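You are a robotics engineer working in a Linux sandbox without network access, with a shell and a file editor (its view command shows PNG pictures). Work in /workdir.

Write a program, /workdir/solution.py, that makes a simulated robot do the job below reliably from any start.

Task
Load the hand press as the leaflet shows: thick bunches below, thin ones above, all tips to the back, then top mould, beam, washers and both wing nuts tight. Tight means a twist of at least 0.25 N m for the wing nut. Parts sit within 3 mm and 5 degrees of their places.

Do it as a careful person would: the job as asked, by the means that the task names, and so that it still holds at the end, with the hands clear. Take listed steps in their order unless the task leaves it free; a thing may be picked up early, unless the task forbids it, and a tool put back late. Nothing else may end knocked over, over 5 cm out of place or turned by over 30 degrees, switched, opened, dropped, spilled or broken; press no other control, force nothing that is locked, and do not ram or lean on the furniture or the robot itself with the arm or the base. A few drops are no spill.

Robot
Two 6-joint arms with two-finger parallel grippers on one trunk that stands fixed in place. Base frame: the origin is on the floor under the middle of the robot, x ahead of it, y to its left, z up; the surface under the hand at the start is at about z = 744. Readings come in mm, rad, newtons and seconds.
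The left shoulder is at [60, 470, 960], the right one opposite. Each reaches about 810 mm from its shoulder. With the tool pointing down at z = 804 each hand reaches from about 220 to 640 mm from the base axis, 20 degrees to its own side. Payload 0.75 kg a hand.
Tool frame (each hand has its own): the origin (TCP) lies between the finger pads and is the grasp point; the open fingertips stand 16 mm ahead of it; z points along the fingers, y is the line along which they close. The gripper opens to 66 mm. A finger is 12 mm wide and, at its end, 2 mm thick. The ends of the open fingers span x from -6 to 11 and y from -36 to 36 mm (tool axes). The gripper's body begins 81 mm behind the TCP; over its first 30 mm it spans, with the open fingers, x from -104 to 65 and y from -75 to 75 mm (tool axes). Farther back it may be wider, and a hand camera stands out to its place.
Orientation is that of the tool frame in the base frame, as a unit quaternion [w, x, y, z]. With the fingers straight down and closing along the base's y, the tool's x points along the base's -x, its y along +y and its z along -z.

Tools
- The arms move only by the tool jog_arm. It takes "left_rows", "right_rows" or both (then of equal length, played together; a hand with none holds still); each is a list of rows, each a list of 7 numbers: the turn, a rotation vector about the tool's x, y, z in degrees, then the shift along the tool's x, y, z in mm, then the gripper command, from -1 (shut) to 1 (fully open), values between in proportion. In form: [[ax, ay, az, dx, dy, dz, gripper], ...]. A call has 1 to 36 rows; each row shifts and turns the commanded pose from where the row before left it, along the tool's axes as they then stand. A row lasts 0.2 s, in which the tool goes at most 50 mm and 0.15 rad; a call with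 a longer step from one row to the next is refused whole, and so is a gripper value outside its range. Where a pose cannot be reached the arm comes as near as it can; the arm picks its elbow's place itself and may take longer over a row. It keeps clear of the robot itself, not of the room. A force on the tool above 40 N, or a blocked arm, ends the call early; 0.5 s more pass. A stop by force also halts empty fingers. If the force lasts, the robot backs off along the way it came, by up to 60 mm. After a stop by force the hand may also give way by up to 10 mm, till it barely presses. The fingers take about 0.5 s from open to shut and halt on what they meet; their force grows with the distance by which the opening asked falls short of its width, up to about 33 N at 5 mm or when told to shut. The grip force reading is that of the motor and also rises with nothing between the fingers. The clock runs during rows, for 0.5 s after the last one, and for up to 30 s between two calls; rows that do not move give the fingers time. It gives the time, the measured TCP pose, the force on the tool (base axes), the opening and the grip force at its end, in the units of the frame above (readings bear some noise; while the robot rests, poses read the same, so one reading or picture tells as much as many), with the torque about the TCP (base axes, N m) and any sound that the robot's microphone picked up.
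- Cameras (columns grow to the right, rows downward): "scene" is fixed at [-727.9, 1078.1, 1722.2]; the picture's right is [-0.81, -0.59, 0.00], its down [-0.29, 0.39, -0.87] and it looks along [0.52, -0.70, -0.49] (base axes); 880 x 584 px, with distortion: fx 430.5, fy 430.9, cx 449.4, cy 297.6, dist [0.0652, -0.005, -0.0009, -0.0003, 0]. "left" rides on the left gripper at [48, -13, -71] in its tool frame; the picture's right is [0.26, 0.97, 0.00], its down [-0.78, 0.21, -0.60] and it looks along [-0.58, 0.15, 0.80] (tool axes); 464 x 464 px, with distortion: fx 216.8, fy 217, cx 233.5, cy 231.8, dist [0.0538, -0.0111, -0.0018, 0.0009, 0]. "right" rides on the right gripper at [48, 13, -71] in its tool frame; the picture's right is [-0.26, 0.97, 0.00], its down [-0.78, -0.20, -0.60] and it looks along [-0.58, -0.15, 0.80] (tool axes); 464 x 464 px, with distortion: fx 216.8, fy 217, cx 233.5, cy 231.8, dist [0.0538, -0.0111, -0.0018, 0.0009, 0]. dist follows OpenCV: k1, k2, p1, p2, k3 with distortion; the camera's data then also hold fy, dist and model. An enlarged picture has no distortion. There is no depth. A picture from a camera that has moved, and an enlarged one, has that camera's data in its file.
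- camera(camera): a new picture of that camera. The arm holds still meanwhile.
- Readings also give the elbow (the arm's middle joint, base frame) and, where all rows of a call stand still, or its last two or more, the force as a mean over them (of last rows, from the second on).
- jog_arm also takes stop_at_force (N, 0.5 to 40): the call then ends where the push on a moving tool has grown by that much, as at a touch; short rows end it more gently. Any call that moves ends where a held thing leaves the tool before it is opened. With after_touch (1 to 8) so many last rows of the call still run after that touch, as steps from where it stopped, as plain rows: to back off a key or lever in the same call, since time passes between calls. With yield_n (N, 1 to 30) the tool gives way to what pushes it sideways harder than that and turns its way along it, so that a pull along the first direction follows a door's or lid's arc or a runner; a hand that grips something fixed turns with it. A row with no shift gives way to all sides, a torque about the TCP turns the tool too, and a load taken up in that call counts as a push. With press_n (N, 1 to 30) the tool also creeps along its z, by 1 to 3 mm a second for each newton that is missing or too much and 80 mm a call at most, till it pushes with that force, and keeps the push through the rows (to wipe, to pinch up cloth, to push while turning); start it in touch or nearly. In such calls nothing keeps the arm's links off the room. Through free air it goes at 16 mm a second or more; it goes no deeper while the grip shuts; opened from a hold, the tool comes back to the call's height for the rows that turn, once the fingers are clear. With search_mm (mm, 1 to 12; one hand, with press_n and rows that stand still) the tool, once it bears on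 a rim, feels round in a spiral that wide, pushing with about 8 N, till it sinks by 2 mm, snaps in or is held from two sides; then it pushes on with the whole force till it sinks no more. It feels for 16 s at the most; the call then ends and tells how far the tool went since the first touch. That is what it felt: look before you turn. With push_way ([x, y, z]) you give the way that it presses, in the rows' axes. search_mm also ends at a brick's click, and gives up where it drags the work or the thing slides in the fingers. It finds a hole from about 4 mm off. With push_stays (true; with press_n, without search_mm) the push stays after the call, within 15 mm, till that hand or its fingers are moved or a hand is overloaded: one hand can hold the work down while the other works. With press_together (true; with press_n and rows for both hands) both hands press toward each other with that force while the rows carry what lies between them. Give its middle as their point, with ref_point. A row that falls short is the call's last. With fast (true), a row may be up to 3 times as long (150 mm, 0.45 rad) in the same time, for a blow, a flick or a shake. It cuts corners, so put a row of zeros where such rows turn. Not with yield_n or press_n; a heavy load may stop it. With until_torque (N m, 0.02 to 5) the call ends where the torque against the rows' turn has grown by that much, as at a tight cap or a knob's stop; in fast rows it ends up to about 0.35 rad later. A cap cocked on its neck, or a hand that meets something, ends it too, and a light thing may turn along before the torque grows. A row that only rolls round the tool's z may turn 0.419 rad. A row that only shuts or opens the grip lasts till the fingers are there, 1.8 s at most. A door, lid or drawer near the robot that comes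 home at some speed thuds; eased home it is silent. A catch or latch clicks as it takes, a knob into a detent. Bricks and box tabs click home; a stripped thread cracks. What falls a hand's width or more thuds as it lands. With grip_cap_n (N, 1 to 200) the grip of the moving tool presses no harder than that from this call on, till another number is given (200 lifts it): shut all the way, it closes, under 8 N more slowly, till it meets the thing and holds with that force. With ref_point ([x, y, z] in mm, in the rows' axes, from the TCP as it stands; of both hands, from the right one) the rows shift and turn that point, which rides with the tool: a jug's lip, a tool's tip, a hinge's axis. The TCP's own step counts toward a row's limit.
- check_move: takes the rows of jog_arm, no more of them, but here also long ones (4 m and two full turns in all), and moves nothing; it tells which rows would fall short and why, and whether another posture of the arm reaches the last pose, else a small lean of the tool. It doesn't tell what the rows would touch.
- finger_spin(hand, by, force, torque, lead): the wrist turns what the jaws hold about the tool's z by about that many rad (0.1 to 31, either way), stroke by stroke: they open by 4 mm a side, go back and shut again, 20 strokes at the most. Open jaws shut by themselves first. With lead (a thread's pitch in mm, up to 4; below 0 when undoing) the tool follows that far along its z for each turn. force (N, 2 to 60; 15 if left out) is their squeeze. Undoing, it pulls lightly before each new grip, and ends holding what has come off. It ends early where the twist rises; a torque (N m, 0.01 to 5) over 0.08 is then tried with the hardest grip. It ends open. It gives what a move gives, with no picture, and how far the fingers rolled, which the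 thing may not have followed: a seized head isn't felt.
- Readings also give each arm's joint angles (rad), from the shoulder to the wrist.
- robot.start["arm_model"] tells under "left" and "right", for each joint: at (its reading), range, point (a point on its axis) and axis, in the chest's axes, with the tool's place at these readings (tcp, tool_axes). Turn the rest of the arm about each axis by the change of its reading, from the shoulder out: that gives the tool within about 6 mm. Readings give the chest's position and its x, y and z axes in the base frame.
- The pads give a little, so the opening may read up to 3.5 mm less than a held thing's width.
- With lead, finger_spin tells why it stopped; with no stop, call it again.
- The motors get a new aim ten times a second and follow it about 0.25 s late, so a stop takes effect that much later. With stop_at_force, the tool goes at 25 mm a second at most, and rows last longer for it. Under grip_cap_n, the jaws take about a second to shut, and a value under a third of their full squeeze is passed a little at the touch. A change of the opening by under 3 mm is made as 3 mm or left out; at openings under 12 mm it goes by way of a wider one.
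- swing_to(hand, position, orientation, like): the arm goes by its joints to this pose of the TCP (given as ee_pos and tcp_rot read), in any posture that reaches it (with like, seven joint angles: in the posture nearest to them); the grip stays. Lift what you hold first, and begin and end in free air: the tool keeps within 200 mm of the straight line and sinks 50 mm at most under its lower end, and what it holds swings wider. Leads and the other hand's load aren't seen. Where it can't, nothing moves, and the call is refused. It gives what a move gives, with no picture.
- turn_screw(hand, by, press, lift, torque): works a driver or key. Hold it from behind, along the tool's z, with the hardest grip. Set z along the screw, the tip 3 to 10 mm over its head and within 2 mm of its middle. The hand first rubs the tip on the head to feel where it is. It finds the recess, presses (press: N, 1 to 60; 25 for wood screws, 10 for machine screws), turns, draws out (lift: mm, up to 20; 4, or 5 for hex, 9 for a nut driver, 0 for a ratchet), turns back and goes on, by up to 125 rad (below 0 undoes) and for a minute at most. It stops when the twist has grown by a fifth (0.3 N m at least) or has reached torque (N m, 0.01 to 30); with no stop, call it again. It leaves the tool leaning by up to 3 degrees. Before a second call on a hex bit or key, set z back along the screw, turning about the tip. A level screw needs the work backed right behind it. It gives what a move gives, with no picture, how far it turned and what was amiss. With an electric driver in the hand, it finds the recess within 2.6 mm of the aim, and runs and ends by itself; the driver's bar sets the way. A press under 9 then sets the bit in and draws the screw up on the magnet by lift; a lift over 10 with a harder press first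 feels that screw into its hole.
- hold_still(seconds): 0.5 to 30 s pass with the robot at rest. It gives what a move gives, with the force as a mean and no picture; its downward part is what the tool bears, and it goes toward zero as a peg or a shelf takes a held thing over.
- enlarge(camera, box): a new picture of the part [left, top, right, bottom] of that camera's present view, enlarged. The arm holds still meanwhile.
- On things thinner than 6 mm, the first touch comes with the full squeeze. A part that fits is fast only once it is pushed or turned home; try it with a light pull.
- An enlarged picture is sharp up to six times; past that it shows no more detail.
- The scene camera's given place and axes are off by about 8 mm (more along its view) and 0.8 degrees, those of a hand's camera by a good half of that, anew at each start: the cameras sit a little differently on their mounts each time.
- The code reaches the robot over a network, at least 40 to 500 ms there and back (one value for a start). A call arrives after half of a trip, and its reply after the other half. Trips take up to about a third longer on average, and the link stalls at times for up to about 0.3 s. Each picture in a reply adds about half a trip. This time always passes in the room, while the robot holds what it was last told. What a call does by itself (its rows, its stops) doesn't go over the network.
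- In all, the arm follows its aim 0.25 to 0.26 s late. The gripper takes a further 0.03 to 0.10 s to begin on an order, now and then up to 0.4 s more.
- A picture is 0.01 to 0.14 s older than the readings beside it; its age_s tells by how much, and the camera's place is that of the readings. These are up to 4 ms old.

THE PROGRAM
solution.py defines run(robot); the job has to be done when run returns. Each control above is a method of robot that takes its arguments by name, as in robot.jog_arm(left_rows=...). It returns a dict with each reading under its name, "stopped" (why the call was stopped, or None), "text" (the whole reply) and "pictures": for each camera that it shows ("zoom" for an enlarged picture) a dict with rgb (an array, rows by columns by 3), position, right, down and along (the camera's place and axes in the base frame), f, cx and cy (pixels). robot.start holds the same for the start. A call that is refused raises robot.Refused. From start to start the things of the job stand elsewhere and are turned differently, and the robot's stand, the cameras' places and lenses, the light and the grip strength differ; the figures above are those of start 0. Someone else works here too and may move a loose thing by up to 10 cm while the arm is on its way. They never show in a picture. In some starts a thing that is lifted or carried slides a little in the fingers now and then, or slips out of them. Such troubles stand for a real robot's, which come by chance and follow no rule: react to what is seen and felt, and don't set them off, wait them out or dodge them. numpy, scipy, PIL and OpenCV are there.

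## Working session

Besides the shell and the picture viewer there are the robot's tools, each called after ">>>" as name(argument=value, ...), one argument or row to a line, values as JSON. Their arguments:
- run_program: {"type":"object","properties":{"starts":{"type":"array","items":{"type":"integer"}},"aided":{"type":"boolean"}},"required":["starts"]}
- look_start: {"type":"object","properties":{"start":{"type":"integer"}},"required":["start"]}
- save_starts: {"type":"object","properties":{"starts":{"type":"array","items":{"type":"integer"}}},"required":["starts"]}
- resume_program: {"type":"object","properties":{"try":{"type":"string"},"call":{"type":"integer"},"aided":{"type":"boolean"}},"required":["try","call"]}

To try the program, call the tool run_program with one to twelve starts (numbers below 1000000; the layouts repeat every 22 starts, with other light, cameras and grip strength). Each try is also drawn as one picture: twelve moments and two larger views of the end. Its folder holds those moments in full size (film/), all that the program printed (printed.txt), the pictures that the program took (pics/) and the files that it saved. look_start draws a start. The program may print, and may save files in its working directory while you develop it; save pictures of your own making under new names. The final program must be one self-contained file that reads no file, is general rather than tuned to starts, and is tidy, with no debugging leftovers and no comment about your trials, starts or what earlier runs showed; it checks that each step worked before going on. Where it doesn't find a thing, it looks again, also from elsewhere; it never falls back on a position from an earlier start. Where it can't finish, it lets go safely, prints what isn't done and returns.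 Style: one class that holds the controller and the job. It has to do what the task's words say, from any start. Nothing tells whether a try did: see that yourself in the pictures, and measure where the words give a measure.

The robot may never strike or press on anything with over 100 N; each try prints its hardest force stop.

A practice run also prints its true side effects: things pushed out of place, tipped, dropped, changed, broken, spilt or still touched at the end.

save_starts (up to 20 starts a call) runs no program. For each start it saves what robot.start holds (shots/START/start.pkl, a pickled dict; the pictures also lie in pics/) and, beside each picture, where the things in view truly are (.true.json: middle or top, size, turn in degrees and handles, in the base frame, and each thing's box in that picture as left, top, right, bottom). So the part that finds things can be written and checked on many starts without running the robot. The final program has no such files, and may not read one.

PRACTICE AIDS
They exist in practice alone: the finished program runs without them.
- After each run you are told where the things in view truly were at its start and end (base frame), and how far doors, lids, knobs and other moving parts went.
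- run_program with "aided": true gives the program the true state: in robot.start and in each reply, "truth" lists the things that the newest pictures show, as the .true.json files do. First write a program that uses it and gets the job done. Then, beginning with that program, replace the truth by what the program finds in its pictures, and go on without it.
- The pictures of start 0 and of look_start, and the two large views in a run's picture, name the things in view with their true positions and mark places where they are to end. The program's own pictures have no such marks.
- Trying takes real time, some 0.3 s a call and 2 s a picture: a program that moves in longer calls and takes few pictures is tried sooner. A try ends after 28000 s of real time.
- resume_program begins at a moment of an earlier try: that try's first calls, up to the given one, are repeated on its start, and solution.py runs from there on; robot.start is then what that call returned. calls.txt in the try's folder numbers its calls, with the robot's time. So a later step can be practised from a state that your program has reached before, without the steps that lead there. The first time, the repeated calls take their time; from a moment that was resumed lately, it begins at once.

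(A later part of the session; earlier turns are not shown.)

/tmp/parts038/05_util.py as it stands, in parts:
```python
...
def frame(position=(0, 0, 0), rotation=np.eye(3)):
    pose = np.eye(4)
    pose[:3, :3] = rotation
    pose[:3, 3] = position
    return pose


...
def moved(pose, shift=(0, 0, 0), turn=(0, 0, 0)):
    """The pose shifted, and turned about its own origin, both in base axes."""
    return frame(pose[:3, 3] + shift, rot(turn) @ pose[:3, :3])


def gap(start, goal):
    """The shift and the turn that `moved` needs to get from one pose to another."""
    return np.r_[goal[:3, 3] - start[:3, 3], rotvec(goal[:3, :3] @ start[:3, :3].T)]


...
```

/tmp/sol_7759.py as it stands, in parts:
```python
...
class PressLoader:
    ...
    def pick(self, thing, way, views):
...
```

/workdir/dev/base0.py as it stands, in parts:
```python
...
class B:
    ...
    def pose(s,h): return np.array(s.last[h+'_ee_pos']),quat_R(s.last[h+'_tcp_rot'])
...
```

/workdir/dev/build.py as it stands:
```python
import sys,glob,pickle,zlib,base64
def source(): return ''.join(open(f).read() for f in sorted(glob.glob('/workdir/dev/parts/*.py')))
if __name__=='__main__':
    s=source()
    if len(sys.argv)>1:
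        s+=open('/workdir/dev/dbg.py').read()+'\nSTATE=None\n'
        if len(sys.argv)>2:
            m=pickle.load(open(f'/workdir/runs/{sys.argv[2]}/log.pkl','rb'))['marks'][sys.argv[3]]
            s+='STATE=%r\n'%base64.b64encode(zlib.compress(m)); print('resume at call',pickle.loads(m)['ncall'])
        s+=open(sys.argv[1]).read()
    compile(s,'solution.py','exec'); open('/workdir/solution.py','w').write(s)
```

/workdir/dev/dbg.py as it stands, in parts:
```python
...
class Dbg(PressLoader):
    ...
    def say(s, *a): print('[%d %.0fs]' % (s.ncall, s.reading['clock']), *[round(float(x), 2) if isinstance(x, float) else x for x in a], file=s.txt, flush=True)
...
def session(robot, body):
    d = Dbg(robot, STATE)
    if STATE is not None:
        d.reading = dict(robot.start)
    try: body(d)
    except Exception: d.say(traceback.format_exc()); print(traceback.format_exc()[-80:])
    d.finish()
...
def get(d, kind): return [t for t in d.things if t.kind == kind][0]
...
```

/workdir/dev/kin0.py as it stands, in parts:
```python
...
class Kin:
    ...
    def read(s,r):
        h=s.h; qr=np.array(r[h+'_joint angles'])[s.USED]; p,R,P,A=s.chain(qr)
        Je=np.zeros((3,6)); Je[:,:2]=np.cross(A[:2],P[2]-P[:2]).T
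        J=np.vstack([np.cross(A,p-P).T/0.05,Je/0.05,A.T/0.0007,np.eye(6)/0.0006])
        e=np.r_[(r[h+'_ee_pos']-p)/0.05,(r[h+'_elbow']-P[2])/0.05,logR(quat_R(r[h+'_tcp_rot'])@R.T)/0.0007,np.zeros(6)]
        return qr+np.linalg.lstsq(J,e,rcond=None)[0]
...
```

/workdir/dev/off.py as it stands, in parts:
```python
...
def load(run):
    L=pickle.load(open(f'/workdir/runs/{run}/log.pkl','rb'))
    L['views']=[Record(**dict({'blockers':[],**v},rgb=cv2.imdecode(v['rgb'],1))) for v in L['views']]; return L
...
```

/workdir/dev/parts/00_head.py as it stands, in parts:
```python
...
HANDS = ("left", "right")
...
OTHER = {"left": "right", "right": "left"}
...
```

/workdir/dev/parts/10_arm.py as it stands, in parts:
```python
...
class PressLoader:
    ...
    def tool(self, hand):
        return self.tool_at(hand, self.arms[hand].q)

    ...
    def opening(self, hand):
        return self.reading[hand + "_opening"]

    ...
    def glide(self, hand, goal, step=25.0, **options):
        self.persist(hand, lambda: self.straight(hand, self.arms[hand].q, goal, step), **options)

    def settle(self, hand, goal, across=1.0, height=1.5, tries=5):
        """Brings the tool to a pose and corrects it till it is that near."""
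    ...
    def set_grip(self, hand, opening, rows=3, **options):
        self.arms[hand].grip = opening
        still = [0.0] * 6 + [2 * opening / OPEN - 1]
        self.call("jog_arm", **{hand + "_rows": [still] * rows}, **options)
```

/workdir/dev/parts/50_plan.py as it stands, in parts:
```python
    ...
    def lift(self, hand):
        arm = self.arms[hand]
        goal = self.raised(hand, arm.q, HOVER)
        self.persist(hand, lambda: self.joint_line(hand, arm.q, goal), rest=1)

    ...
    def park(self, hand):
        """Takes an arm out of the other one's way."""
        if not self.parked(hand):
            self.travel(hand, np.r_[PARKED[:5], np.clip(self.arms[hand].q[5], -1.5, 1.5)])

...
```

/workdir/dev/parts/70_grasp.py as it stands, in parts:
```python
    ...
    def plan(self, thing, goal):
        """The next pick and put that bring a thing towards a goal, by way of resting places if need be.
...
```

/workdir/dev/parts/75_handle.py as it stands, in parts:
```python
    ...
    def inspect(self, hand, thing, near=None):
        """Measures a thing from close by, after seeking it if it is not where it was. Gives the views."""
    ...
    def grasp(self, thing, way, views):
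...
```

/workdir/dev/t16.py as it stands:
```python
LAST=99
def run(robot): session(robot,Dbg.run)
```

```bash
cd /workdir/dev && python3 build.py t16.py >/dev/null; cat p1.py; cat m2.py; cat off.py; (time ./py p1.py) 2>&1 | tail -40
```

```text
from off import *
from multiprocessing import Pool
cv2.setNumThreads(1)
def one(s):
    d,V,L=cal(s); out='%2d'%s; t0=time.time()
    for kind,xs,z in STEPS:
        out+=' |'
        for x,th in zip(xs,d.of_kind(kind)):
            goal=d.press.pose@frame((x,0,z)); o=''
            for _ in range(4):
                if KIND and kind not in KIND: break
                m=d.plan(th,goal)
                if not m: o+='XXX'; break
                if m.pick.slant: o+='S%.1f(%d,y%d)'%(m.pick.slant,m.cost,m.pick.hold.pose[1,3])
                if not o: o='%d'%m.cost
                o+=m.pick.hand[0]+('mould' in kind)*('(%d,%d)'%tuple(d.overload(w.hand,w.pose@w.hold.pose,4.7,w.pose[:3,3])/10 for w in (m.pick,m.put))); th.pose=m.put.pose; o+='_'*int(kind=='thick bunch' and th.pose[2,3]<d.table+15)
                if kind=='wing nut' and th.pose[2,2]>.5: th.pose=level(th.pose,d.table)
                if m.put.goal: break
            th.pose=goal; th.done=True; out+=' '+o if o else ''
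    print(out,'%.0fs'%(time.time()-t0),flush=True)
KIND=os.environ.get('K')
with Pool(2) as p: p.map(one,list(map(int,sys.argv[1:])) or S20,1)
from off import *
d=fresh(survey(0)['start'])
for run in sorted(glob.glob('/workdir/runs/03[358]_*')):
    run=os.path.basename(run); L=load(run)
    txt=open(f'/workdir/runs/{run}/log.txt').read(); kind=None; E={e['n']:e for e in L['log']}; o=''
    for l in txt.split('\n'):
        if 'inspect' in l: kind=l.split()[3]
        if ' shut ' in l and kind in('top','middle'):
            n=int(l[1:].split()[0]); h=max(HANDS,key=lambda h:E[n]['r'][h+'_grasp_force']); q=E[n]['q'][h]; T=d.chain(h,q)[0]; k=n+1
            while k+1 in E and E[k+1]['name']=='jog_arm' and 'left the' not in (E[k]['r'].get('stopped') or '') and norm(gap(T,d.chain(h,E[k]['q'][h])[0])[:2])<60 and k<n+5: k+=1
            if k not in E: continue
            q2=E[k]['q'][h]; tilt=[np.degrees(np.arccos(min(1,d.chain(h,x)[0][2,:3]@T[2,:3]))) for x in np.linspace(q,q2,15)]
            o+=' %s F%d dq%.1f tilt%d/%d%s;'%(kind[0],E[n]['r'][h+'_grasp_force'],np.abs(q2-q).max(),max(tilt),tilt[-1],' SLIP'*('left the' in (E[k]['r'].get('stopped') or '')))
    print(run[1:3],run[9:],o)
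"""offline helpers: from off import *"""
import os; os.environ['OPENBLAS_NUM_THREADS']='1'
import build, sys, glob, json, types
open('/tmp/sol_%d.py'%os.getpid(),'w').write(build.source()); exec(compile(build.source(),'/tmp/sol_%d.py'%os.getpid(),'exec'))
import pickle, time
from plot import *
np.set_printoptions(precision=2,suppress=True,linewidth=200)
def load(run):
    L=pickle.load(open(f'/workdir/runs/{run}/log.pkl','rb'))
    L['views']=[Record(**dict({'blockers':[],**v},rgb=cv2.imdecode(v['rgb'],1))) for v in L['views']]; return L
def fresh(start): return PressLoader(Record(start=start))
def restore(L,name):
    d=PressLoader.__new__(PressLoader); d.__dict__.update(pickle.loads(L['marks'][name])); unpack(d); return d
S12=[0,1,2,3,4,5,6,8,11,12,14,17]
S20=list(range(20))
def survey(s): return load(('006' if s in S12 else '017')+f'_start{s}')
def cal(s):
    L=survey(s); d=fresh(L['start']); V,D=pickle.load(open(f'/tmp/cal{s}.pkl','rb')); d.__dict__.update(D); unpack(d)
    for h in HANDS: d.arms[h].limits=fresh(L['start']).arms[h].limits
    for t in d.of_kind(*SMALL): t.pose=d.grounded(t.shape,t.pose)
    return d,[d.prepare(v) for v in V],L

def overlay(d,v,items,scale=1.0):
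    im=cv2.resize(v.rgb[...,::-1],None,fx=scale,fy=scale,interpolation=cv2.INTER_CUBIC if scale>1 else cv2.INTER_AREA)
    for th,pose in items:
        _,U,N=d.shown_edges(v,th,pose)
        for u in U: cv2.circle(im,tuple(np.round(((u+.5)*scale-.5)*8).astype(int)),6,(255,255,0),-1,cv2.LINE_AA,3)
    return im
def mm(g): return (g * np.repeat([1, 1000], 3)).round(1)
PressLoader.say=lambda s,*a:None
def show(T): return np.r_[T[:3,3],np.degrees(heading(T[:3,0])),T[:2,2]*1000]

def pack(D):
    T = D['things']; ix = lambda v: ('#', T.index(v)) if isinstance(v, Thing) else v
    D = {k: ix(v) for k, v in D.items()}; D['things'] = [{k: ix(v) for k, v in vars(t).items() if k not in ('shape', 'screens')} for t in T]
    D['arms'] = {h: Record(**{k: ix(v) for k, v in vars(a).items()}) for h, a in D['arms'].items()}; return D
def unpack(s):
    T = [Thing(t['kind'], t['pose']) for t in s.things]
    for t, u in zip(T, s.things): t.__dict__.update(u)
    s.things = T
    for o in [s, *T, *s.arms.values()]:
        for k, v in list(vars(o).items()):
            if isinstance(v, tuple) and len(v) == 2 and isinstance(v[0], str) and v[0] == '#': setattr(o, k, T[v[1]])
def truth(d,L):
    """true things, shifted into our frame by the big parts"""
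    T=L['start']['truth']; names={'middle mould':'middle mould','top mould':'top mould','beam':'press beam'}
    A=np.array([[t for t in T if t['name']==names[th.kind]][0]['centre'][:2] for th in d.things if th.kind in names]); B=np.array([th.pose[:2,3] for th in d.things if th.kind in names])
    return [dict(t,centre=np.array(t['centre'])+np.r_[(B-A).mean(0),0]) for t in T]
def scene(L,n):
    """the loader with things as at picture n, and that view"""
    d=restore(L,list(L['marks'])[0]); v=[v for v in L['views'] if v.n==n][0]; v=Record(**vars(v)); d.prepare(v)
    for t,(k,p) in zip(d.things,v.things):
        t.pose=p; t.done=k=='press' or (k in LAYERS and d.on_rods(t.shape,p) and abs(p[2,3]-d.table-[z for kk,_,z in STEPS if kk==k][0])<.01)
    e=[e for e in L['log'] if e['n']==n][0]; d.reading=e['r']
    for h in HANDS: d.arms[h].q=e['q'][h]
    return d,v
 1 | 41rl 44rl 43rl 42rl 26r 23r | 41l(-175,74) | 40rl 38rl 43rl 32r 25r 23r | 80l(12,7)l(-111,91) | 28l | 17l 38lr | 65ll 29l 13s
 0 | 44rl 40rl 41rl 41rl 45rl 60r | 22l(-190,16) | 39rl 39rl 39rl 39rl 40rl 88rl | 52l(17,-4)l(-146,-1) | 22l | 16l 22l | 15l 26l 19s
 2 | 41rl 38rl 39rl 41rl 43rl 64rl | 22l(-222,18) | 39rl 39rl 39rl 38rl 41r 33r | 100l(35,-3)l(-180,2) | 24l | 16l 20l | 16l 20l 14s
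 3 | 40rl 39rl 36r 25r 41rr 20r | 51l(-197,103) | 45rl 40rl 30r 24r 27r 47r | 94l(37,1)l(-146,102) | 45lr | 17l 37lr | 16l 35lr 13s
 4 | 39rl 38rl 41rl 31r 41rl 47rr | 20l(-169,11) | 39rl 38rl 39r 30r 25r 22r | 17l(-338,0) | 19l | 16l 19l | 166lll 18l 19s
 5 | 41rl 39rl 40rl 52rl 42rl 39r | 22l(-235,-5) | 39rl 38rl 39rl 39rl 30l 32r | 125l(66,-346)l(-128,-118)l(-249,12) | 42l | 17l 19l | 15l 24l 14s
 6 | 39rl 40rl 38rl 38rl 42rl 47rl | 16l(-130,-37) | 38rl 38rl 39rl 33r 25r 23r | 17l(-334,-57) | 15l | 17l 18l | 19l 17l 12s
 7 | 40rl 39rl 38rl 42rl 39rl 46rl | 16l(-109,-16) | 38rl 38rl 38rl 41rl 34r 31r | 75l(-26,31) | 16l | 16l 18l | 16l 17l 14s
 9 | 39rl 36r 26r 23r 21r 34r | 22l(-174,10) | 38rl 31r 25r 22r 20r 22r | 16l(-304,-49) | 15l | 16l 18l | 16l 17l 4s
 8 | 47rl 53rl 37r 45rr 22r 23r | 107r(-68,107) | 45rl 45r 32r 25r 23r 20r | 178l(56,-46)r(23,0)r(-244,87) | 62lr | 21l 38lr | 17l 40lr 8s
11 | 41rl 38rl 39rl 41rl 51rl 47rl | 21l(-141,12) | 40rl 37rl 33r 26r 22r 21r | 21l(-397,11) | 16l | 16l 21l | 15l 68ll 9s
10 | 44rl 41rl 43rl 42rl 40r_l 41r | 15l(-308,-6) | 39rl 38rl 35l 46l 38r 28r | 106l(77,-63) | 17l | 16l 18l | 15l 66ll 11s
13 | 39rl 40rl 40rl 39rl 40rl 32r | 15l(-294,-42) | 38rl 38rl 38rl 32l 37r 33r | 75l(-6,26) | 15l | 16l 17l | S0.2(40,y0)l 17l 13s
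12 | 43rl 45rl 47rl 47r_l 54rl 33r | 59l(-200,124) | 39rl 40rl 42rl 44rl 43r 33r | 59l(-14,111) | 78ll | 17l 39lr | 24l 37lr 17s
14 | 39r_l 38r_l 38r_l 19l 39r_l 31l | 15l(-458,-82) | 40rl 38rl 38rl 26l 23l 24l | 40l(19,4) | 19l | 16l 17l | 16l 16l 10s
15 | 40rl 40rl 40rl 41rl 45rl 54rl | 15l(-286,-33) | 38rl 30l 30l 38rl 39rl 34r | 16l(-388,-71) | 16l | 16l 17l | 15l 17l 11s
16 | 39r 27r 23r 24r 21r 50rr | 47r(-130,86) | 31r 26r 22r 21r 19r 23r | 68l(-86,-17)r(-81,76) | 21l | 16l 41r | 64ll S-0.2(58,y0)lr 6s
18 | 43rl 47rl 45rl 49r 29r 26r | 79l(-120,126) | 39rl 40rl 41rl 35r 27r 27r | 142l(7,15)l(-54,126) | 58ll | 17l 38lr | 16l 36lr 17s
17 | 42rl 53rl 41rl 43rl 45rl 124rll | 26l(-235,32) | 40rl 39rl 39rl 40rl 43rl 40r | 37l(35,9) | 29l | 16l 23l | 15l 21l 22s
19 | 40rl 41rl 33r 25r 22r 23r | 46l(-81,85) | 40rl 42r 31r 27r 22r 20r | 44l(-38,62) | 21l | 16l 37lr | 159lll 35lr 18s

real	2m21.883s
user	3m58.851s
sys	0m1.200s
```

```bash
cd /workdir/dev && ./py m2.py; cat tr; cat lg; cat lr; cat w1; for s in 1 4 12 3 2 18 10 6 11 17 8 16; do echo "== $s"; grep -c . /workdir/runs/038_start$s/log.txt; grep -B3 "left the" /workdir/runs/038_start$s/log.txt | grep -E "left the" | cut -c1-100; done
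```

```text
33 0  m F32 dq2.1 tilt92/92; t F33 dq3.0 tilt9/8; t F32 dq2.2 tilt93/93;
33 14  m F32 dq1.1 tilt2/0; t F32 dq0.4 tilt1/1;
33 3  m F22 dq1.2 tilt2/1;
33 9  m F32 dq0.6 tilt0/0; t F33 dq0.9 tilt1/1;
35 1  m F32 dq1.0 tilt1/0; m F32 dq0.1 tilt1/1; t F32 dq0.5 tilt4/4; t F33 dq0.4 tilt0/0 SLIP; t F32 dq0.9 tilt1/1;
35 10  m F32 dq1.0 tilt2/1;
35 12  m F20 dq0.3 tilt15/15 SLIP; m F20 dq1.1 tilt1/1; t F19 dq3.9 tilt33/2;
35 17 
35 18  m F33 dq1.0 tilt1/0; t F33 dq0.1 tilt7/7; t F33 dq0.1 tilt1/1; t F32 dq0.1 tilt3/3; t F32 dq0.1 tilt5/5; t F33 dq0.2 tilt5/5; t F33 dq0.2 tilt4/4; t F32 dq0.2 tilt6/6;
35 19  m F31 dq0.8 tilt1/1; t F31 dq1.6 tilt59/59;
35 2  m F29 dq2.1 tilt89/89; t F29 dq1.9 tilt51/50; t F29 dq1.8 tilt50/50;
35 3  m F22 dq0.7 tilt1/1 SLIP; m F22 dq1.1 tilt2/0;
35 4 
35 5  m F33 dq0.8 tilt2/0; t F33 dq0.2 tilt12/12; t F33 dq0.9 tilt1/1; t F33 dq0.1 tilt0/0 SLIP; t F33 dq3.0 tilt27/4;
35 7  m F32 dq2.6 tilt12/6; t F32 dq1.7 tilt40/40;
35 8  m F24 dq0.8 tilt1/0 SLIP;
38 1  m F33 dq1.7 tilt29/18 SLIP; m F33 dq0.9 tilt7/3 SLIP;
38 10  m F32 dq1.1 tilt3/3; t F33 dq0.9 tilt7/7;
38 11  m F25 dq2.9 tilt43/42; t F25 dq2.2 tilt19/5;
38 12  m F20 dq0.3 tilt3/3 SLIP; m F20 dq2.3 tilt22/1; t F20 dq3.9 tilt33/2;
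38 16 
38 17  m F33 dq1.1 tilt4/4; t F32 dq0.1 tilt3/3; t F32 dq0.2 tilt10/10; t F32 dq0.4 tilt14/14; t F32 dq0.1 tilt2/2; t F33 dq0.4 tilt14/14; t F33 dq0.5 tilt14/14;
38 18  m F32 dq0.9 tilt2/0; t F33 dq1.2 tilt6/2; t F32 dq3.1 tilt2/2; t F33 dq0.7 tilt2/0;
38 2  m F29 dq1.0 tilt2/1; t F29 dq1.2 tilt2/2; t F30 dq0.7 tilt54/54 SLIP; t F29 dq1.9 tilt12/2; t F29 dq0.1 tilt2/2;
38 3  m F22 dq2.5 tilt24/1; t F23 dq0.5 tilt2/2; t F22 dq1.1 tilt2/1; t F22 dq2.5 tilt24/1; t F22 dq2.5 tilt24/1; t F23 dq1.1 tilt2/1;
38 4  m F32 dq0.8 tilt1/0 SLIP; m F32 dq0.4 tilt3/3; t F33 dq2.0 tilt19/0;
38 6  m F22 dq0.1 tilt0/0 SLIP; m F21 dq2.3 tilt33/19 SLIP; m F21 dq0.4 tilt2/2; t F22 dq1.8 tilt109/109;
38 8  m F24 dq0.7 tilt2/0; t F24 dq0.1 tilt5/5; t F24 dq0.2 tilt9/9; t F24 dq0.4 tilt15/15; t F24 dq0.2 tilt9/9; t F24 dq0.4 tilt15/15; t F24 dq0.1 tilt5/5;
#!/bin/bash
# tr run : troubles in brief (first N)
/workdir/dev/lg $1 "^\[" | awk '/MARK/{m=$3} /inspect/{k=$3 $4} /TROUBLE/{t=$0; sub(/.*TROUBLE /,"",t); sub(/stopped in row /,"r",t); sub(/ \(.*hand\): /," ",t); sub(/the held thing left the tool/,"SLIP",t); printf "%s %s after %s: %s; ", $1, substr(k,1,7), last, t; if(++n>='${N:-8}') exit} !/STOPPED|TROUBLE/{last=$2} END{print ""}'
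#!/bin/bash
# lg run [grep pattern] : compact log
grep -E "${2:-.}" /workdir/runs/$1/log.txt | grep -v "stops so far" | sed -E 's/ +/ /g; s/\[ /[/g; s/ \]/]/g; s/\. / /g; s/\.\]/]/g; s/ [0-9]+s\]/]/; s/-0 /0 /g; s/ \(the readings.*//; s/; the commanded.*//; s/the force on the tool passed its limit//' | cut -c1-${W:-150}
#!/bin/bash
/workdir/dev/lg $1 | awk -F'[][]' "\$2>=$2 && \$2<=$3"
#!/bin/bash
/workdir/dev/py w1.py "$@" | sed -E 's/ +/ /g; s/\[ /[/g; s/ \]/]/g; s/\. / /g; s/\.\]/]/g; s/-0 /0 /g; s/ 0\./ ./g; s/-0\./-./g'
== 1
131
[307 652s] STOPPED stopped in row 24 (left hand): the held thing left the tool; the commanded pose i
[307 652s] TROUBLE stopped in row 24 (left hand): the held thing left the tool; the commanded pose i
[326 693s] STOPPED stopped in row 13 (left hand): the held thing left the tool; the commanded pose i
[326 693s] TROUBLE stopped in row 13 (left hand): the held thing left the tool; the commanded pose i
== 4
711
[427 974s] STOPPED stopped in row 15 (left hand): the held thing left the tool; the commanded pose i
[427 974s] TROUBLE stopped in row 15 (left hand): the held thing left the tool; the commanded pose i
[1016 2286s] STOPPED stopped in row 20 (right hand): the held thing left the tool; the commanded pos
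[1027 2326s] STOPPED stopped in row 6 (right hand): the held thing left the tool; the commanded pose
[1038 2375s] STOPPED stopped in row 27 (right hand): the held thing left the tool; the commanded pos
[1061 2457s] STOPPED stopped in row 17 (right hand): the held thing left the tool; the commanded pos
[1073 2505s] STOPPED stopped in row 28 (right hand): the held thing left the tool; the commanded pos
[1084 2545s] STOPPED stopped in row 12 (right hand): the held thing left the tool; the commanded pos
[1095 2586s] STOPPED stopped in row 6 (right hand): the held thing left the tool; the commanded pose
[1106 2636s] STOPPED stopped in row 30 (right hand): the held thing left the tool; the commanded pos
[1127 2714s] STOPPED stopped in row 15 (right hand): the held thing left the tool; the commanded pos
[1138 2746s] STOPPED stopped in row 1 (right hand): the held thing left the tool; the commanded pose
[1139 2752s] STOPPED stopped in row 24 (right hand): the held thing left the tool; the commanded pos
[1153 2795s] STOPPED stopped in row 3 (right hand): the held thing left the tool; the commanded pose
[1166 2847s] STOPPED stopped in row 27 (right hand): the held thing left the tool; the commanded pos
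[1177 2888s] STOPPED stopped in row 10 (right hand): the held thing left the tool; the commanded pos
[1323 3205s] STOPPED stopped in row 3 (right hand): the held thing left the tool; the commanded pose
[1365 3295s] STOPPED stopped in row 3 (right hand): the held thing left the tool; the commanded pose
[1385 3331s] STOPPED stopped in row 3 (right hand): the held thing left the tool; the commanded pose
[1431 3425s] STOPPED stopped in row 3 (right hand): the held thing left the tool; the commanded pose
[1493 3560s] STOPPED stopped in row 3 (right hand): the held thing left the tool; the commanded pose
[1513 3599s] STOPPED stopped in row 3 (right hand): the held thing left the tool; the commanded pose
[1539 3658s] STOPPED stopped in row 3 (right hand): the held thing left the tool; the commanded pose
== 12
761
[345 771s] STOPPED stopped in row 4 (left hand): the held thing left the tool; the commanded pose is
[345 771s] TROUBLE stopped in row 4 (left hand): the held thing left the tool; the commanded pose is
[463 1024s] STOPPED stopped in row 6 (left hand): the held thing left the tool; the commanded pose i
[463 1024s] TROUBLE stopped in row 6 (left hand): the held thing left the tool; the commanded pose i
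[962 2018s] STOPPED stopped in row 22 (left hand): the held thing left the tool; the commanded pose 
[972 2040s] STOPPED stopped in row 7 (left hand): the held thing left the tool; the commanded pose i
[1003 2110s] STOPPED stopped in row 20 (left hand): the held thing left the tool; the commanded pose
[1014 2149s] STOPPED stopped in row 10 (left hand): the held thing left the tool; the commanded pose
[1035 2219s] STOPPED stopped in row 25 (left hand): the held thing left the tool; the commanded pose
[1045 2242s] STOPPED stopped in row 16 (left hand): the held thing left the tool; the commanded pose
[1066 2300s] STOPPED stopped in row 19 (left hand): the held thing left the tool; the commanded pose
[1101 2417s] STOPPED stopped in row 26 (left hand): the held thing left the tool; the commanded pose
[1110 2438s] STOPPED stopped in row 10 (left hand): the held thing left the tool; the commanded pose
[1130 2509s] STOPPED stopped in row 23 (left hand): the held thing left the tool; the commanded pose
[1209 2682s] STOPPED stopped in row 4 (right hand): the held thing left the tool; the commanded pose
[1209 2682s] TROUBLE stopped in row 4 (right hand): the held thing left the tool; the commanded pose
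[1226 2736s] STOPPED stopped in row 5 (right hand): the held thing left the tool; the commanded pose
[1235 2750s] STOPPED stopped in row 16 (right hand): the held thing left the tool; the commanded pos
[1269 2848s] STOPPED stopped in row 22 (right hand): the held thing left the tool; the commanded pos
[1323 3035s] STOPPED stopped in row 9 (right hand): the held thing left the tool; the commanded pose
[1358 3146s] STOPPED stopped in row 8 (right hand): the held thing left the tool; the commanded pose
[1386 3222s] STOPPED stopped in row 2 (right hand): the held thing left the tool; the commanded pose
[1406 3280s] STOPPED stopped in row 2 (right hand): the held thing left the tool; the commanded pose
[1415 3294s] STOPPED stopped in row 11 (right hand): the held thing left the tool; the commanded pos
[1426 3320s] STOPPED stopped in row 19 (right hand): the held thing left the tool; the commanded pos
[1434 3338s] STOPPED stopped in row 13 (right hand): the held thing left the tool; the commanded pos
[1443 3360s] STOPPED stopped in row 11 (right hand): the held thing left the tool; the commanded pos
[1466 3421s] STOPPED stopped in row 18 (right hand): the held thing left the tool; the commanded pos
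[1473 3438s] STOPPED stopped in row 13 (right hand): the held thing left the tool; the commanded pos
[1514 3555s] STOPPED stopped in row 28 (right hand): the held thing left the tool; the commanded pos
[1524 3591s] STOPPED stopped in row 21 (right hand): the held thing left the tool; the commanded pos
[1555 3691s] STOPPED stopped in row 8 (right hand): the held thing left the tool; the commanded pose
[1565 3706s] STOPPED stopped in row 8 (right hand): the held thing left the tool; the commanded pose
[1590 3765s] STOPPED stopped in row 1 (left hand): the held thing left the tool; the commanded pose 
[1611 3792s] STOPPED stopped in row 2 (left hand): the held thing left the tool; the commanded pose 
[1632 3841s] STOPPED stopped in row 4 (left hand): the held thing left the tool; the commanded pose 
== 3
571
[148 384s] STOPPED stopped in row 5 (left hand): the held thing left the tool; the commanded pose is
[148 384s] TROUBLE stopped in row 5 (left hand): the held thing left the tool; the commanded pose is
[839 2136s] STOPPED stopped in row 10 (right hand): the held thing left the tool; the commanded pose
[839 2136s] TROUBLE stopped in row 10 (right hand): the held thing left the tool; the commanded pose
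[1198 3045s] STOPPED stopped in row 9 (left hand): the held thing left the tool; the commanded pose 
[1240 3217s] STOPPED stopped in row 36 (left hand): the held thing left the tool; the commanded pose
[1262 3311s] STOPPED stopped in row 29 (left hand): the held thing left the tool; the commanded pose
[1273 3358s] STOPPED stopped in row 26 (left hand): the held thing left the tool; the commanded pose
[1293 3417s] STOPPED stopped in row 14 (left hand): the held thing left the tool; the commanded pose
[1331 3554s] STOPPED stopped in row 22 (left hand): the held thing left the tool; the commanded pose
[1403 3764s] STOPPED stopped in row 11 (right hand): the held thing left the tool; the commanded pos
[1541 4349s] STOPPED stopped in row 9 (right hand): the held thing left the tool; the commanded pose
[1596 4544s] STOPPED stopped in row 1 (left hand): the held thing left the tool; the commanded pose 
[1689 4753s] STOPPED stopped in row 3 (left hand): the held thing left the tool; the commanded pose 
== 2
595
[661 1519s] STOPPED stopped in row 15 (left hand): the held thing left the tool; the commanded pose 
[661 1519s] TROUBLE stopped in row 15 (left hand): the held thing left the tool; the commanded pose 
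[1109 2910s] STOPPED stopped in row 4 (right hand): the held thing left the tool; the commanded pose
[1119 2928s] STOPPED stopped in row 13 (right hand): the held thing left the tool; the commanded pos
[1132 2961s] STOPPED stopped in row 7 (left hand): the held thing left the tool; the commanded pose 
[1179 3106s] STOPPED stopped in row 16 (right hand): the held thing left the tool; the commanded pos
[1248 3308s] STOPPED stopped in row 6 (left hand): the held thing left the tool; the commanded pose 
[1256 3335s] STOPPED stopped in row 22 (right hand): the held thing left the tool; the commanded pos
[1303 3451s] STOPPED stopped in row 1 (right hand): the held thing left the tool; the commanded pose
[1364 3616s] STOPPED stopped in row 6 (left hand): the held thing left the tool; the commanded pose 
== 18
557
[786 1697s] STOPPED stopped in row 22 (left hand): the held thing left the tool; the commanded pose 
[819 1833s] STOPPED stopped in row 25 (left hand): the held thing left the tool; the commanded pose 
[828 1858s] STOPPED stopped in row 20 (left hand): the held thing left the tool; the commanded pose 
[847 1932s] STOPPED stopped in row 27 (left hand): the held thing left the tool; the commanded pose 
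[870 2023s] STOPPED stopped in row 21 (left hand): the held thing left the tool; the commanded pose 
[881 2054s] STOPPED stopped in row 26 (left hand): the held thing left the tool; the commanded pose 
[895 2104s] STOPPED stopped in row 22 (left hand): the held thing left the tool; the commanded pose 
[913 2155s] STOPPED stopped in row 22 (left hand): the held thing left the tool; the commanded pose 
[1028 2426s] STOPPED stopped in row 21 (right hand): the held thing left the tool; the commanded pos
[1058 2502s] STOPPED stopped in row 9 (right hand): the held thing left the tool; the commanded pose
[1121 2654s] STOPPED stopped in row 16 (right hand): the held thing left the tool; the commanded pos
[1173 2782s] STOPPED stopped in row 16 (right hand): the held thing left the tool; the commanded pos
[1195 2835s] STOPPED stopped in row 1 (right hand): the held thing left the tool; the commanded pose
[1203 2851s] STOPPED stopped in row 22 (right hand): the held thing left the tool; the commanded pos
[1212 2872s] STOPPED stopped in row 17 (right hand): the held thing left the tool; the commanded pos
[1213 2876s] STOPPED stopped in row 17 (right hand): the held thing left the tool; the commanded pos
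[1250 2964s] STOPPED stopped in row 3 (right hand): the held thing left the tool; the commanded pose
[1314 3098s] STOPPED stopped in row 4 (right hand): the held thing left the tool; the commanded pose
== 10
516
[896 2138s] STOPPED stopped in row 27 (left hand): the held thing left the tool; the commanded pose 
[920 2217s] STOPPED stopped in row 24 (left hand): the held thing left the tool; the commanded pose 
[1008 2473s] STOPPED stopped in row 23 (right hand): the held thing left the tool; the commanded pos
[1019 2512s] STOPPED stopped in row 21 (right hand): the held thing left the tool; the commanded pos
[1030 2552s] STOPPED stopped in row 16 (right hand): the held thing left the tool; the commanded pos
[1044 2599s] STOPPED stopped in row 23 (right hand): the held thing left the tool; the commanded pos
[1066 2679s] STOPPED stopped in row 12 (right hand): the held thing left the tool; the commanded pos
[1077 2721s] STOPPED stopped in row 15 (right hand): the held thing left the tool; the commanded pos
[1089 2768s] STOPPED stopped in row 32 (right hand): the held thing left the tool; the commanded pos
[1099 2804s] STOPPED stopped in row 8 (right hand): the held thing left the tool; the commanded pose
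[1110 2852s] STOPPED stopped in row 32 (right hand): the held thing left the tool; the commanded pos
[1122 2888s] STOPPED stopped in row 32 (right hand): the held thing left the tool; the commanded pos
[1131 2926s] STOPPED stopped in row 23 (right hand): the held thing left the tool; the commanded pos
[1132 2927s] STOPPED stopped in row 3 (right hand): the held thing left the tool; the commanded pose
[1142 2965s] STOPPED stopped in row 17 (right hand): the held thing left the tool; the commanded pos
[1143 2967s] STOPPED stopped in row 7 (right hand): the held thing left the tool; the commanded pose
[1154 3009s] STOPPED stopped in row 22 (right hand): the held thing left the tool; the commanded pos
[1155 3013s] STOPPED stopped in row 10 (right hand): the held thing left the tool; the commanded pos
== 6
552
[350 775s] STOPPED stopped in row 1 (left hand): the held thing left the tool; the commanded pose is
[350 775s] TROUBLE stopped in row 1 (left hand): the held thing left the tool; the commanded pose is
[363 801s] STOPPED stopped in row 36 (left hand): the held thing left the tool; the commanded pose i
[363 801s] TROUBLE stopped in row 36 (left hand): the held thing left the tool; the commanded pose i
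[892 2059s] STOPPED stopped in row 14 (right hand): the held thing left the tool; the commanded pose
[941 2232s] STOPPED stopped in row 9 (right hand): the held thing left the tool; the commanded pose 
[964 2313s] STOPPED stopped in row 1 (right hand): the held thing left the tool; the commanded pose 
[977 2356s] STOPPED stopped in row 11 (right hand): the held thing left the tool; the commanded pose
[996 2422s] STOPPED stopped in row 21 (right hand): the held thing left the tool; the commanded pose
[1007 2462s] STOPPED stopped in row 15 (right hand): the held thing left the tool; the commanded pos
[1031 2535s] STOPPED stopped in row 9 (right hand): the held thing left the tool; the commanded pose
[1043 2576s] STOPPED stopped in row 13 (right hand): the held thing left the tool; the commanded pos
[1044 2578s] STOPPED stopped in row 5 (right hand): the held thing left the tool; the commanded pose
[1065 2658s] STOPPED stopped in row 11 (right hand): the held thing left the tool; the commanded pos
[1078 2691s] STOPPED stopped in row 10 (right hand): the held thing left the tool; the commanded pos
== 11
528
[866 2040s] STOPPED stopped in row 26 (right hand): the held thing left the tool; the commanded pose
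[886 2097s] STOPPED stopped in row 24 (right hand): the held thing left the tool; the commanded pose
[896 2134s] STOPPED stopped in row 1 (right hand): the held thing left the tool; the commanded pose 
[897 2137s] STOPPED stopped in row 8 (right hand): the held thing left the tool; the commanded pose 
[925 2233s] STOPPED stopped in row 1 (right hand): the held thing left the tool; the commanded pose 
[944 2308s] STOPPED stopped in row 21 (right hand): the held thing left the tool; the commanded pose
[955 2347s] STOPPED stopped in row 1 (right hand): the held thing left the tool; the commanded pose 
[967 2372s] STOPPED stopped in row 21 (right hand): the held thing left the tool; the commanded pose
[979 2413s] STOPPED stopped in row 1 (right hand): the held thing left the tool; the commanded pose 
[1000 2476s] STOPPED stopped in row 25 (right hand): the held thing left the tool; the commanded pos
[1011 2519s] STOPPED stopped in row 21 (right hand): the held thing left the tool; the commanded pos
[1028 2554s] STOPPED stopped in row 3 (right hand): the held thing left the tool; the commanded pose
[1073 2641s] STOPPED stopped in row 3 (right hand): the held thing left the tool; the commanded pose
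[1150 2778s] STOPPED stopped in row 3 (right hand): the held thing left the tool; the commanded pose
== 17
297
== 8
248
== 16
43
[67 160s] STOPPED stopped in row 8 (left hand): the held thing left the tool; the commanded pose is 
[67 160s] TROUBLE stopped in row 8 (left hand): the held thing left the tool; the commanded pose is 
```

```bash
cd /workdir/dev && cat > m3.py <<'E'
from off import *
import re
for run in sorted(glob.glob('/workdir/runs/0'+sys.argv[1]+'_*')):
    run=os.path.basename(run); L=pickle.load(open(f'/workdir/runs/{run}/log.pkl','rb'))
    txt=open(f'/workdir/runs/{run}/log.txt').read(); kind=None; E={e['n']:e for e in L['log']}; o=''
    for l in txt.split('\n'):
        if 'inspect' in l: kind=l.split()[3]
        if 'at grasp' in l: g=l.split('[')[2].split()[2]
        if ' hold ' in l and kind=='middle': o+=' h'+','.join(l.split('[')[2].split()[0:3:2])
        if ' shut ' in l and kind in('middle',):
            n=int(l[1:].split()[0]); h=max(HANDS,key=lambda h:E[n]['r'][h+'_grasp_force']); k=n; ops=[]
            while k in E and E[k]['r'][h+'_grasp_force']>8 and k<n+40:
                v='%.1f'%E[k]['r'][h+'_opening']
                if not ops or v!=ops[-1]: ops.append(v)
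                if 'left the' in (E[k]['r'].get('stopped') or ''): break
                k+=1
            s=E.get(k,E[n])['r'].get('stopped') or ''
            o+=' | z%s F%d %s%s'%(g,E[n]['r'][h+'_grasp_force'],' '.join(ops[:3]+ops[3:][-1:]),(' SLIP+%d r%s'%(k-n,s.split()[3]) if 'left the' in s else ''))
    print(run[1:3],run[9:],o)
E
./py m3.py '3[358]'
```

```text
Traceback (most recent call last):
  File "/workdir/dev/m3.py", line 12, in <module>
    while k in E and E[k]['r'][h+'_grasp_force']>8 and k<n+40:
                     ~~~~~~~~~^^^^^^^^^^^^^^^^^^
KeyError: 'left_grasp_force'
```

```bash
cd /workdir/dev && sed -i "s/E={e\['n'\]:e for e in L\['log'\]}; o=''/E={e['n']:e for e in L['log']}; o=''\n    for k in sorted(E):\n        if 'left_opening' not in E[k]['r']: E[k]['r']={**E[k-1]['r'],'stopped':None} if k-1 in E else {}/" m3.py && ./py m3.py '3[358]'
```

```text
33 0  | z0.19 F32 17.2 h0.3,1.2
33 14  | z-1.28 F32 17.4 h0.4,-0.5
33 3  | z-0.09 F22 17.3 h0.1,0.3
33 9  | z-0.13 F32 17.2 h0.3,-0.4
35 1  | z-0.76 F32 17.2 h-0.2,0.4 | z4.41 F32 17.2
35 10  | z0.02 F32 17.1 17.4 17.1 h0.,-0.4
35 12  | z0.16 F20 17.4 0.0 SLIP+2 r8 | z-0.94 F20 17.4 17.3 17.4 h0.5,-0.5
35 17 
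35 18  | z-0.02 F33 17.2 h-0.4,0.1
35 19  | z-0.43 F31 17.3 h0.4,0.4
35 2  | z1.57 F29 17.3 h-0.1,0.6
35 3  | z-0.66 F22 17.3 0.0 SLIP+2 r5 | z-0.23 F22 17.3 17.5 17.3 h0.8,0.4
35 4 
35 5  | z-0.34 F33 17.3 h1.1,0.5
35 7  | z-0.55 F32 17.1 17.4 h-0.9,-0.5
35 8  | z-0.01 F24 17.3 0.0 SLIP+2 r18
38 1  | z0.65 F33 17.2 0.0 SLIP+2 r24 | z3.02 F33 17.2 0.0 SLIP+3 r13
38 10  | z-0.4 F32 17.1 h0.1,-0.7
38 11  | z-0.27 F25 17.4 17.1 h-0.2,0.1 h0.6,-0.1
38 12  | z1.5 F20 17.3 0.0 SLIP+2 r4 | z0.6 F20 17.3 17.4 17.3 h-0.,-0.1
38 16 
38 17  | z0.11 F33 17.2 h0.7,0.2
38 18  | z0.12 F32 17.2 h0.6,-0.2
38 2  | z2.04 F29 17.3 h-0.4,-0.
38 3  | z-0.33 F22 17.3 h-0.5,0.1
38 4  | z0.04 F32 17.1 0.0 SLIP+2 r15 | z-0.48 F32 17.1 h1.9,1.3
38 6  | z0.06 F22 17.4 | z0.03 F21 17.4 0.0 SLIP+2 r36 | z-1.27 F21 17.4 h0.3,-1.7 h0.,0.2
38 8  | z1.08 F24 52.2 h0.3,0.
```

```bash
cd /workdir/dev && cat > m4.py <<'E'
import glob,os,sys,numpy as np
from collections import Counter
N=Counter();S=Counter()
for run in sorted(glob.glob('/workdir/runs/0'+sys.argv[1]+'_*')):
    txt=open(run+'/log.txt').read(); kind=None; o=''; run=os.path.basename(run)
    for l in txt.split('\n'):
        if 'inspect' in l: kind=l.split()[3]
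        if ' shut ' in l: N[kind]+=1
        if ' hold ' in l:
            g=np.array(l.split('[')[2].split(']')[0].split(),float)
            if np.abs(g[:3]).max()>2.6 and kind not in('wing',): o+=' %s(%d,%d,%d)'%(kind[:4],*g[[0,2,4]].round())
        if 'TROUBLE' in l and 'left the' in l: o+=' %s!@%s'%(kind[:4],l.split()[1][:-1]); S[kind]+=1
    print(run[1:3],run[9:],o)
print(N,S)
E
./py m4.py '3[358]'
```

```text
33 0  thic(-3,2,2) wing!@1965s
33 14  thin(2,5,-5) top(1,3,14)
33 3  thic!@163s thic!@295s
33 9 
35 1  thic!@448s thic!@526s top!@1150s wing!@1880s
35 10 
35 12  thic!@344s midd!@728s thin!@1032s top(5,8,-127) beam!@1466s beam!@1545s beam!@1616s beam!@1695s beam(-17,-8,-125) beam!@1793s
35 17 
35 18  thic!@288s
35 19 
35 2  thin!@1112s top(-3,4,21)
35 3  midd!@574s
35 4 
35 5  thic!@483s thin!@999s top!@1544s top(2,4,-8)
35 7  thic!@535s
35 8  midd!@568s
38 1  midd!@652s midd!@693s
38 10 
38 11  thic(-3,-2,-12)
38 12  thic(-2,-3,38) midd!@771s thin!@1024s top(1,4,-62) wing!@2682s
38 16  thic!@160s
38 17 
38 18 
38 2  thin(5,3,-13) top!@1519s
38 3  thic!@384s thin!@2136s top(6,1,-14)
38 4  thic(-3,0,22) midd!@974s wash(-3,1,11)
38 6  thic(-3,0,8) midd!@775s midd!@801s
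38 8 
Counter({'thick': 293, 'thin': 206, 'top': 52, 'wing': 41, 'washer': 34, 'middle': 33, 'beam': 28}) Counter({'thick': 10, 'middle': 9, 'thin': 5, 'beam': 5, 'wing': 3, 'top': 3})
```

```bash
cd /workdir/dev && cat build.py; cat t16.py; cat t18.py; cat dbg.py; cat ed.py
```

```text
import sys,glob,pickle,zlib,base64
def source(): return ''.join(open(f).read() for f in sorted(glob.glob('/workdir/dev/parts/*.py')))
if __name__=='__main__':
    s=source()
    if len(sys.argv)>1:
        s+=open('/workdir/dev/dbg.py').read()+'\nSTATE=None\n'
        if len(sys.argv)>2:
            m=pickle.load(open(f'/workdir/runs/{sys.argv[2]}/log.pkl','rb'))['marks'][sys.argv[3]]
            s+='STATE=%r\n'%base64.b64encode(zlib.compress(m)); print('resume at call',pickle.loads(m)['ncall'])
        s+=open(sys.argv[1]).read()
    compile(s,'solution.py','exec'); open('/workdir/solution.py','w').write(s)
LAST=99
def run(robot): session(robot,Dbg.run)
def body(d):
    d.things=[Thing('press',frame((900,0,700)))]; d.press=d.things[0]
    d.set_grip('right',20)
    d.follow({'left':d.joint_line('left',d.arms['left'].q,d.solve('left',frame((380,130,960),pointing(-1.4,1.2,0))))},rest=2)
    for yaw in (0,np.pi/2):
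        d.follow({'right':d.joint_line('right',d.arms['right'].q,d.solve('right',frame((420,-90,850),pointing(0,0,yaw))))},rest=2)
        d.zoom('left',apply(d.tool('right'),[[0,0,20],[0,0,-130]]),25)
    d.mark('0')
def run(robot): session(robot,body)


import pickle, time, traceback, base64, zlib
np.set_printoptions(precision=2, suppress=True, linewidth=200)
class Dbg(PressLoader):
    def __init__(s, robot, state=None):
        s.ncall = 0; s.log = []; s.vlog = []; s.txt = open('log.txt', 'w'); s.marks = {}; s.fits = []
        if state is None: super().__init__(robot)
        else:
            s.__dict__.update(pickle.loads(zlib.decompress(base64.b64decode(state)))); s.robot = robot; unpack(s)
    def call(s, name, **k):
        t = time.time(); r = super().call(name, **k); s.ncall += 1
        s.log.append(dict(n=s.ncall, name=name, k={a: b for a, b in k.items() if 'rows' not in a}, wall=time.time() - t, r={a: b for a, b in r.items() if a not in ('pictures', 'text')}, q={h: s.arms[h].q.copy() for h in HANDS}, cmd={h: s.arms[h].command.copy() for h in HANDS}))
        if r.get('stopped'): s.say('STOPPED', r['stopped'])
        odd = {a: b for a, b in r.items() if not a.startswith(('left_', 'right_', 'chest', 'clock', 'truth', 'text', 'pictures', 'stop', 'taken')) and 'joints allow' not in a}
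        if odd and name != 'enlarge': s.say('ODD', odd)
        if 'truth' in r: s.truth = r['truth']
        return r
    def make_view(s, hand, picture):
        v = super().make_view(hand, picture); v.n = s.ncall
        d = {a: b for a, b in v.__dict__.items() if a not in ('light', 'free')}; d['rgb'] = cv2.imencode('.jpg', v.rgb, [cv2.IMWRITE_JPEG_QUALITY, 96, cv2.IMWRITE_JPEG_SAMPLING_FACTOR, cv2.IMWRITE_JPEG_SAMPLING_FACTOR_444])[1]; d['things'] = [(t.kind, t.pose.copy()) for t in s.things]; s.vlog.append(d); return v
    def refit(s, thing, views, *a, **k):
        f = super().refit(thing, views, *a, **k); s.fits.append(([v.n for v in views], thing.kind, f.pose)); return f
    def say(s, *a): print('[%d %.0fs]' % (s.ncall, s.reading['clock']), *[round(float(x), 2) if isinstance(x, float) else x for x in a], file=s.txt, flush=True)
    def mark(s, name):
        D = {k: v for k, v in s.__dict__.items() if k not in ('robot', 'log', 'vlog', 'txt', 'marks', 'fits')}
        s.marks[name] = pickle.dumps(pack(D)); s.say('MARK', name)
        if name == str(globals().get('LAST')): raise SystemError('last')
    def finish(s, **extra):
        pickle.dump(dict(log=s.log, views=s.vlog, marks=s.marks, fits=s.fits, start=s.robot.start, **extra), open('log.pkl', 'wb'))
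def session(robot, body):
    d = Dbg(robot, STATE)
    if STATE is not None:
        d.reading = dict(robot.start)
    try: body(d)
    except Exception: d.say(traceback.format_exc()); print(traceback.format_exc()[-80:])
    d.finish()
def mm(g): return (g * np.repeat([1, 1000], 3)).round(1)
def show(T): return np.r_[T[:3, 3], np.degrees(heading(T[:3, 0])), T[:2, 2] * 1000].round(1)

def pack(D):
    T = D['things']; ix = lambda v: ('#', T.index(v)) if isinstance(v, Thing) else v
    D = {k: ix(v) for k, v in D.items()}; D['things'] = [{k: ix(v) for k, v in vars(t).items() if k not in ('shape', 'screens')} for t in T]
    D['arms'] = {h: Record(**{k: ix(v) for k, v in vars(a).items()}) for h, a in D['arms'].items()}; return D
def unpack(s):
    T = [Thing(t['kind'], t['pose']) for t in s.things]
    for t, u in zip(T, s.things): t.__dict__.update(u)
    s.things = T
    for o in [s, *T, *s.arms.values()]:
        for k, v in list(vars(o).items()):
            if isinstance(v, tuple) and len(v) == 2 and isinstance(v[0], str) and v[0] == '#': setattr(o, k, T[v[1]])
def get(d, kind): return [t for t in d.things if t.kind == kind][0]
def ball(c, r): return np.array(c) + r * np.r_[np.eye(3), -np.eye(3)]
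def lag(d, h='left'): a = d.arms[h]; T, p, x = d.chain(h, a.q); return (np.linalg.solve(np.vstack([np.cross(x, T[:3, 3] - p).T, x.T]), gap(T, a.command)) * 1000).round(0)
def tell(d, name): d.say([(t['centre'], t['yaw'], t['tilt']) for t in getattr(d, 'truth', []) if name in t['name']])
def state(d, tag, h='left'): d.say(tag, d.tool(h)[:3, 3] - Z * d.table, 'open', d.opening(h), d.reading[h + '_grasp_force'], 'lag', lag(d, h), 'F', d.reading[h + '_wrist_force'], d.reading[h + '_ft_torque'])
def sub(f,a,b,n=1):
    p='/workdir/dev/'+(f if f.endswith('.py') else __import__('glob').glob('parts/'+f+'*',root_dir='/workdir/dev')[0]); s=open(p).read()
    assert s.count(a)>=1 and (n==0 or s.count(a)==n),(f,a[:60],s.count(a)); open(p,'w').write(s.replace(a,b))
def method(f,name,new):
    """replace a method (or top-level function) by new text"""
    import re,glob
    p=glob.glob('/workdir/dev/parts/'+f+'*')[0]; s=open(p).read()
    m=re.search(r'^( *)(@\w+\n *)?def %s\(.*?(?=^\n+\1\S|^\n+\S|\Z)'%name,s,re.S|re.M); assert m,name
    open(p,'w').write(s[:m.start()]+(new.strip('\n')+'\n' if new else '')+s[m.end()+(0 if new else 1):])
```

```bash
cd /workdir/dev && cat > t19.py <<'E'
def body(d):
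    th=d.middle; goal=d.press.pose@frame((0,0,36)); m=d.plan(th,goal); h=m.pick.hand; d.park(OTHER[h])
    V=d.inspect(h,th,m.pick.over); way=d.plan(th,goal).pick; d.grasp(th,way,V); a=d.arms[h]; G=way.pose@way.hold.pose
    a.held=None; a.load=0
    for deeper in (-3,0,2,4,7,12):
        d.set_grip(h,34,1); d.settle(h,moved(G,7*Z),1,1,3)
        d.glide(h,moved(G,-deeper*Z),3,free=False,rest=1); z0=gap(G,d.tool(h))[2]
        d.set_grip(h,0,1); d.say('deeper',deeper,z0,gap(G,d.tool(h))[2],d.opening(h),d.reading[h+'_wrist_force'],d.tool(h)[:3,2])
    d.set_grip(h,34,1); d.lift(h)
def run(robot): session(robot,body)
E
python3 build.py t19.py 038_start10 6
```

```text
resume at call 405
```

>>> resume_program(
  try="038_start10",
  call=405,
  aided=true,
)

```text
start 10: the program ran to its end; ended at 1017 s after 43 calls; force stops 0; side effects: none; picture: runs/040_start10/film.png
truly, at the start (base frame, mm): middle mould middle [361.0, 146.0, 758.0], turned -100.0 degrees; top mould middle [701.0, 494.0, 762.0], turned 2.0 degrees; press beam middle [439.0, 503.0, 755.0], turned -90.0 degrees; thick bunch middle [573.0, -92.0, 763.0], turned 1.0 degrees; thick bunch middle [412.0, -386.0, 755.0], turned -127.0 degrees; thick bunch middle [574.0, -164.0, 763.0], turned -179.0 degrees; thick bunch middle [561.0, -381.0, 755.0], turned -126.0 degrees; thick bunch middle [576.0, -236.0, 763.0], turned 1.0 degrees; thick bunch middle [576.0, -272.0, 763.0], turned -179.0 degrees; thin bunch middle [383.0, -106.0, 761.0], turned 179.0 degrees; thin bunch middle [382.0, -142.0, 761.0], turned -1.0 degrees; thin bunch middle [381.0, -178.0, 761.0], turned -1.0 degrees; thin bunch middle [380.0, -214.0, 761.0], turned 179.0 degrees; thin bunch middle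 [379.0, -250.0, 761.0], turned -1.0 degrees; thin bunch middle [316.0, -392.0, 753.0], turned -69.0 degrees; press washer middle [326.0, 477.0, 763.0], turned -98.0 degrees
truly, at the end (base frame, mm): middle mould middle [364.0, 145.0, 758.0], turned -100.0 degrees; top mould middle [701.0, 494.0, 762.0], turned 2.0 degrees; press beam middle [439.0, 503.0, 755.0], turned -90.0 degrees; thick bunch middle [553.0, 112.0, 781.0], turned -3.0 degrees; thick bunch middle [549.0, 43.0, 781.0], turned -3.0 degrees; thick bunch middle [555.0, 147.0, 781.0], turned -3.0 degrees; thick bunch middle [550.0, 78.0, 781.0], turned -3.0 degrees; thick bunch middle [556.0, 182.0, 781.0], turned -3.0 degrees; thick bunch middle [558.0, 217.0, 781.0], turned -3.0 degrees; thin bunch middle [383.0, -106.0, 761.0], turned 179.0 degrees; thin bunch middle [382.0, -142.0, 761.0], turned -1.0 degrees; thin bunch middle [381.0, -178.0, 761.0], turned -1.0 degrees; thin bunch middle [380.0, -214.0, 761.0], turned 179.0 degrees; thin bunch middle [379.0, -250.0, 761.0], turned -1.0 degrees; thin bunch middle [316.0, -392.0, 753.0], turned -69.0 degrees; press washer middle [326.0, 477.0, 763.0], turned -98.0 degrees
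```

```bash
cd /workdir/dev && ./lg 040_start10 "deeper|grasp|shut|Trace|Err"
```

```text
[415] at grasp [-0.25 0.71 -0.06 0 0 0]
[416] shut 17.1 33.5
[421] deeper -3 3.73 3.87 17.1 [-0.6, -0.9, 3.1] [0.56 -0.11 -0.82]
[425] deeper 0 3.49 3.3 17.1 [0.9, -0.4, 4.2] [0.57 -0.11 -0.81]
[431] deeper 2 -2.34 2.55 17.1 [-4.0, 6.5, 12.1] [0.57 -0.11 -0.81]
[436] deeper 4 -2.36 2.76 17.1 [-0.6, 0.3, 10.9] [0.58 -0.11 -0.81]
[440] deeper 7 -2.56 2.49 17.4 [-5.1, 8.4, 14.6] [0.58 -0.11 -0.81]
[446] deeper 12 -2.6 2.46 17.4 [-3.8, 5.4, 21.1] [0.58 -0.12 -0.8]
```

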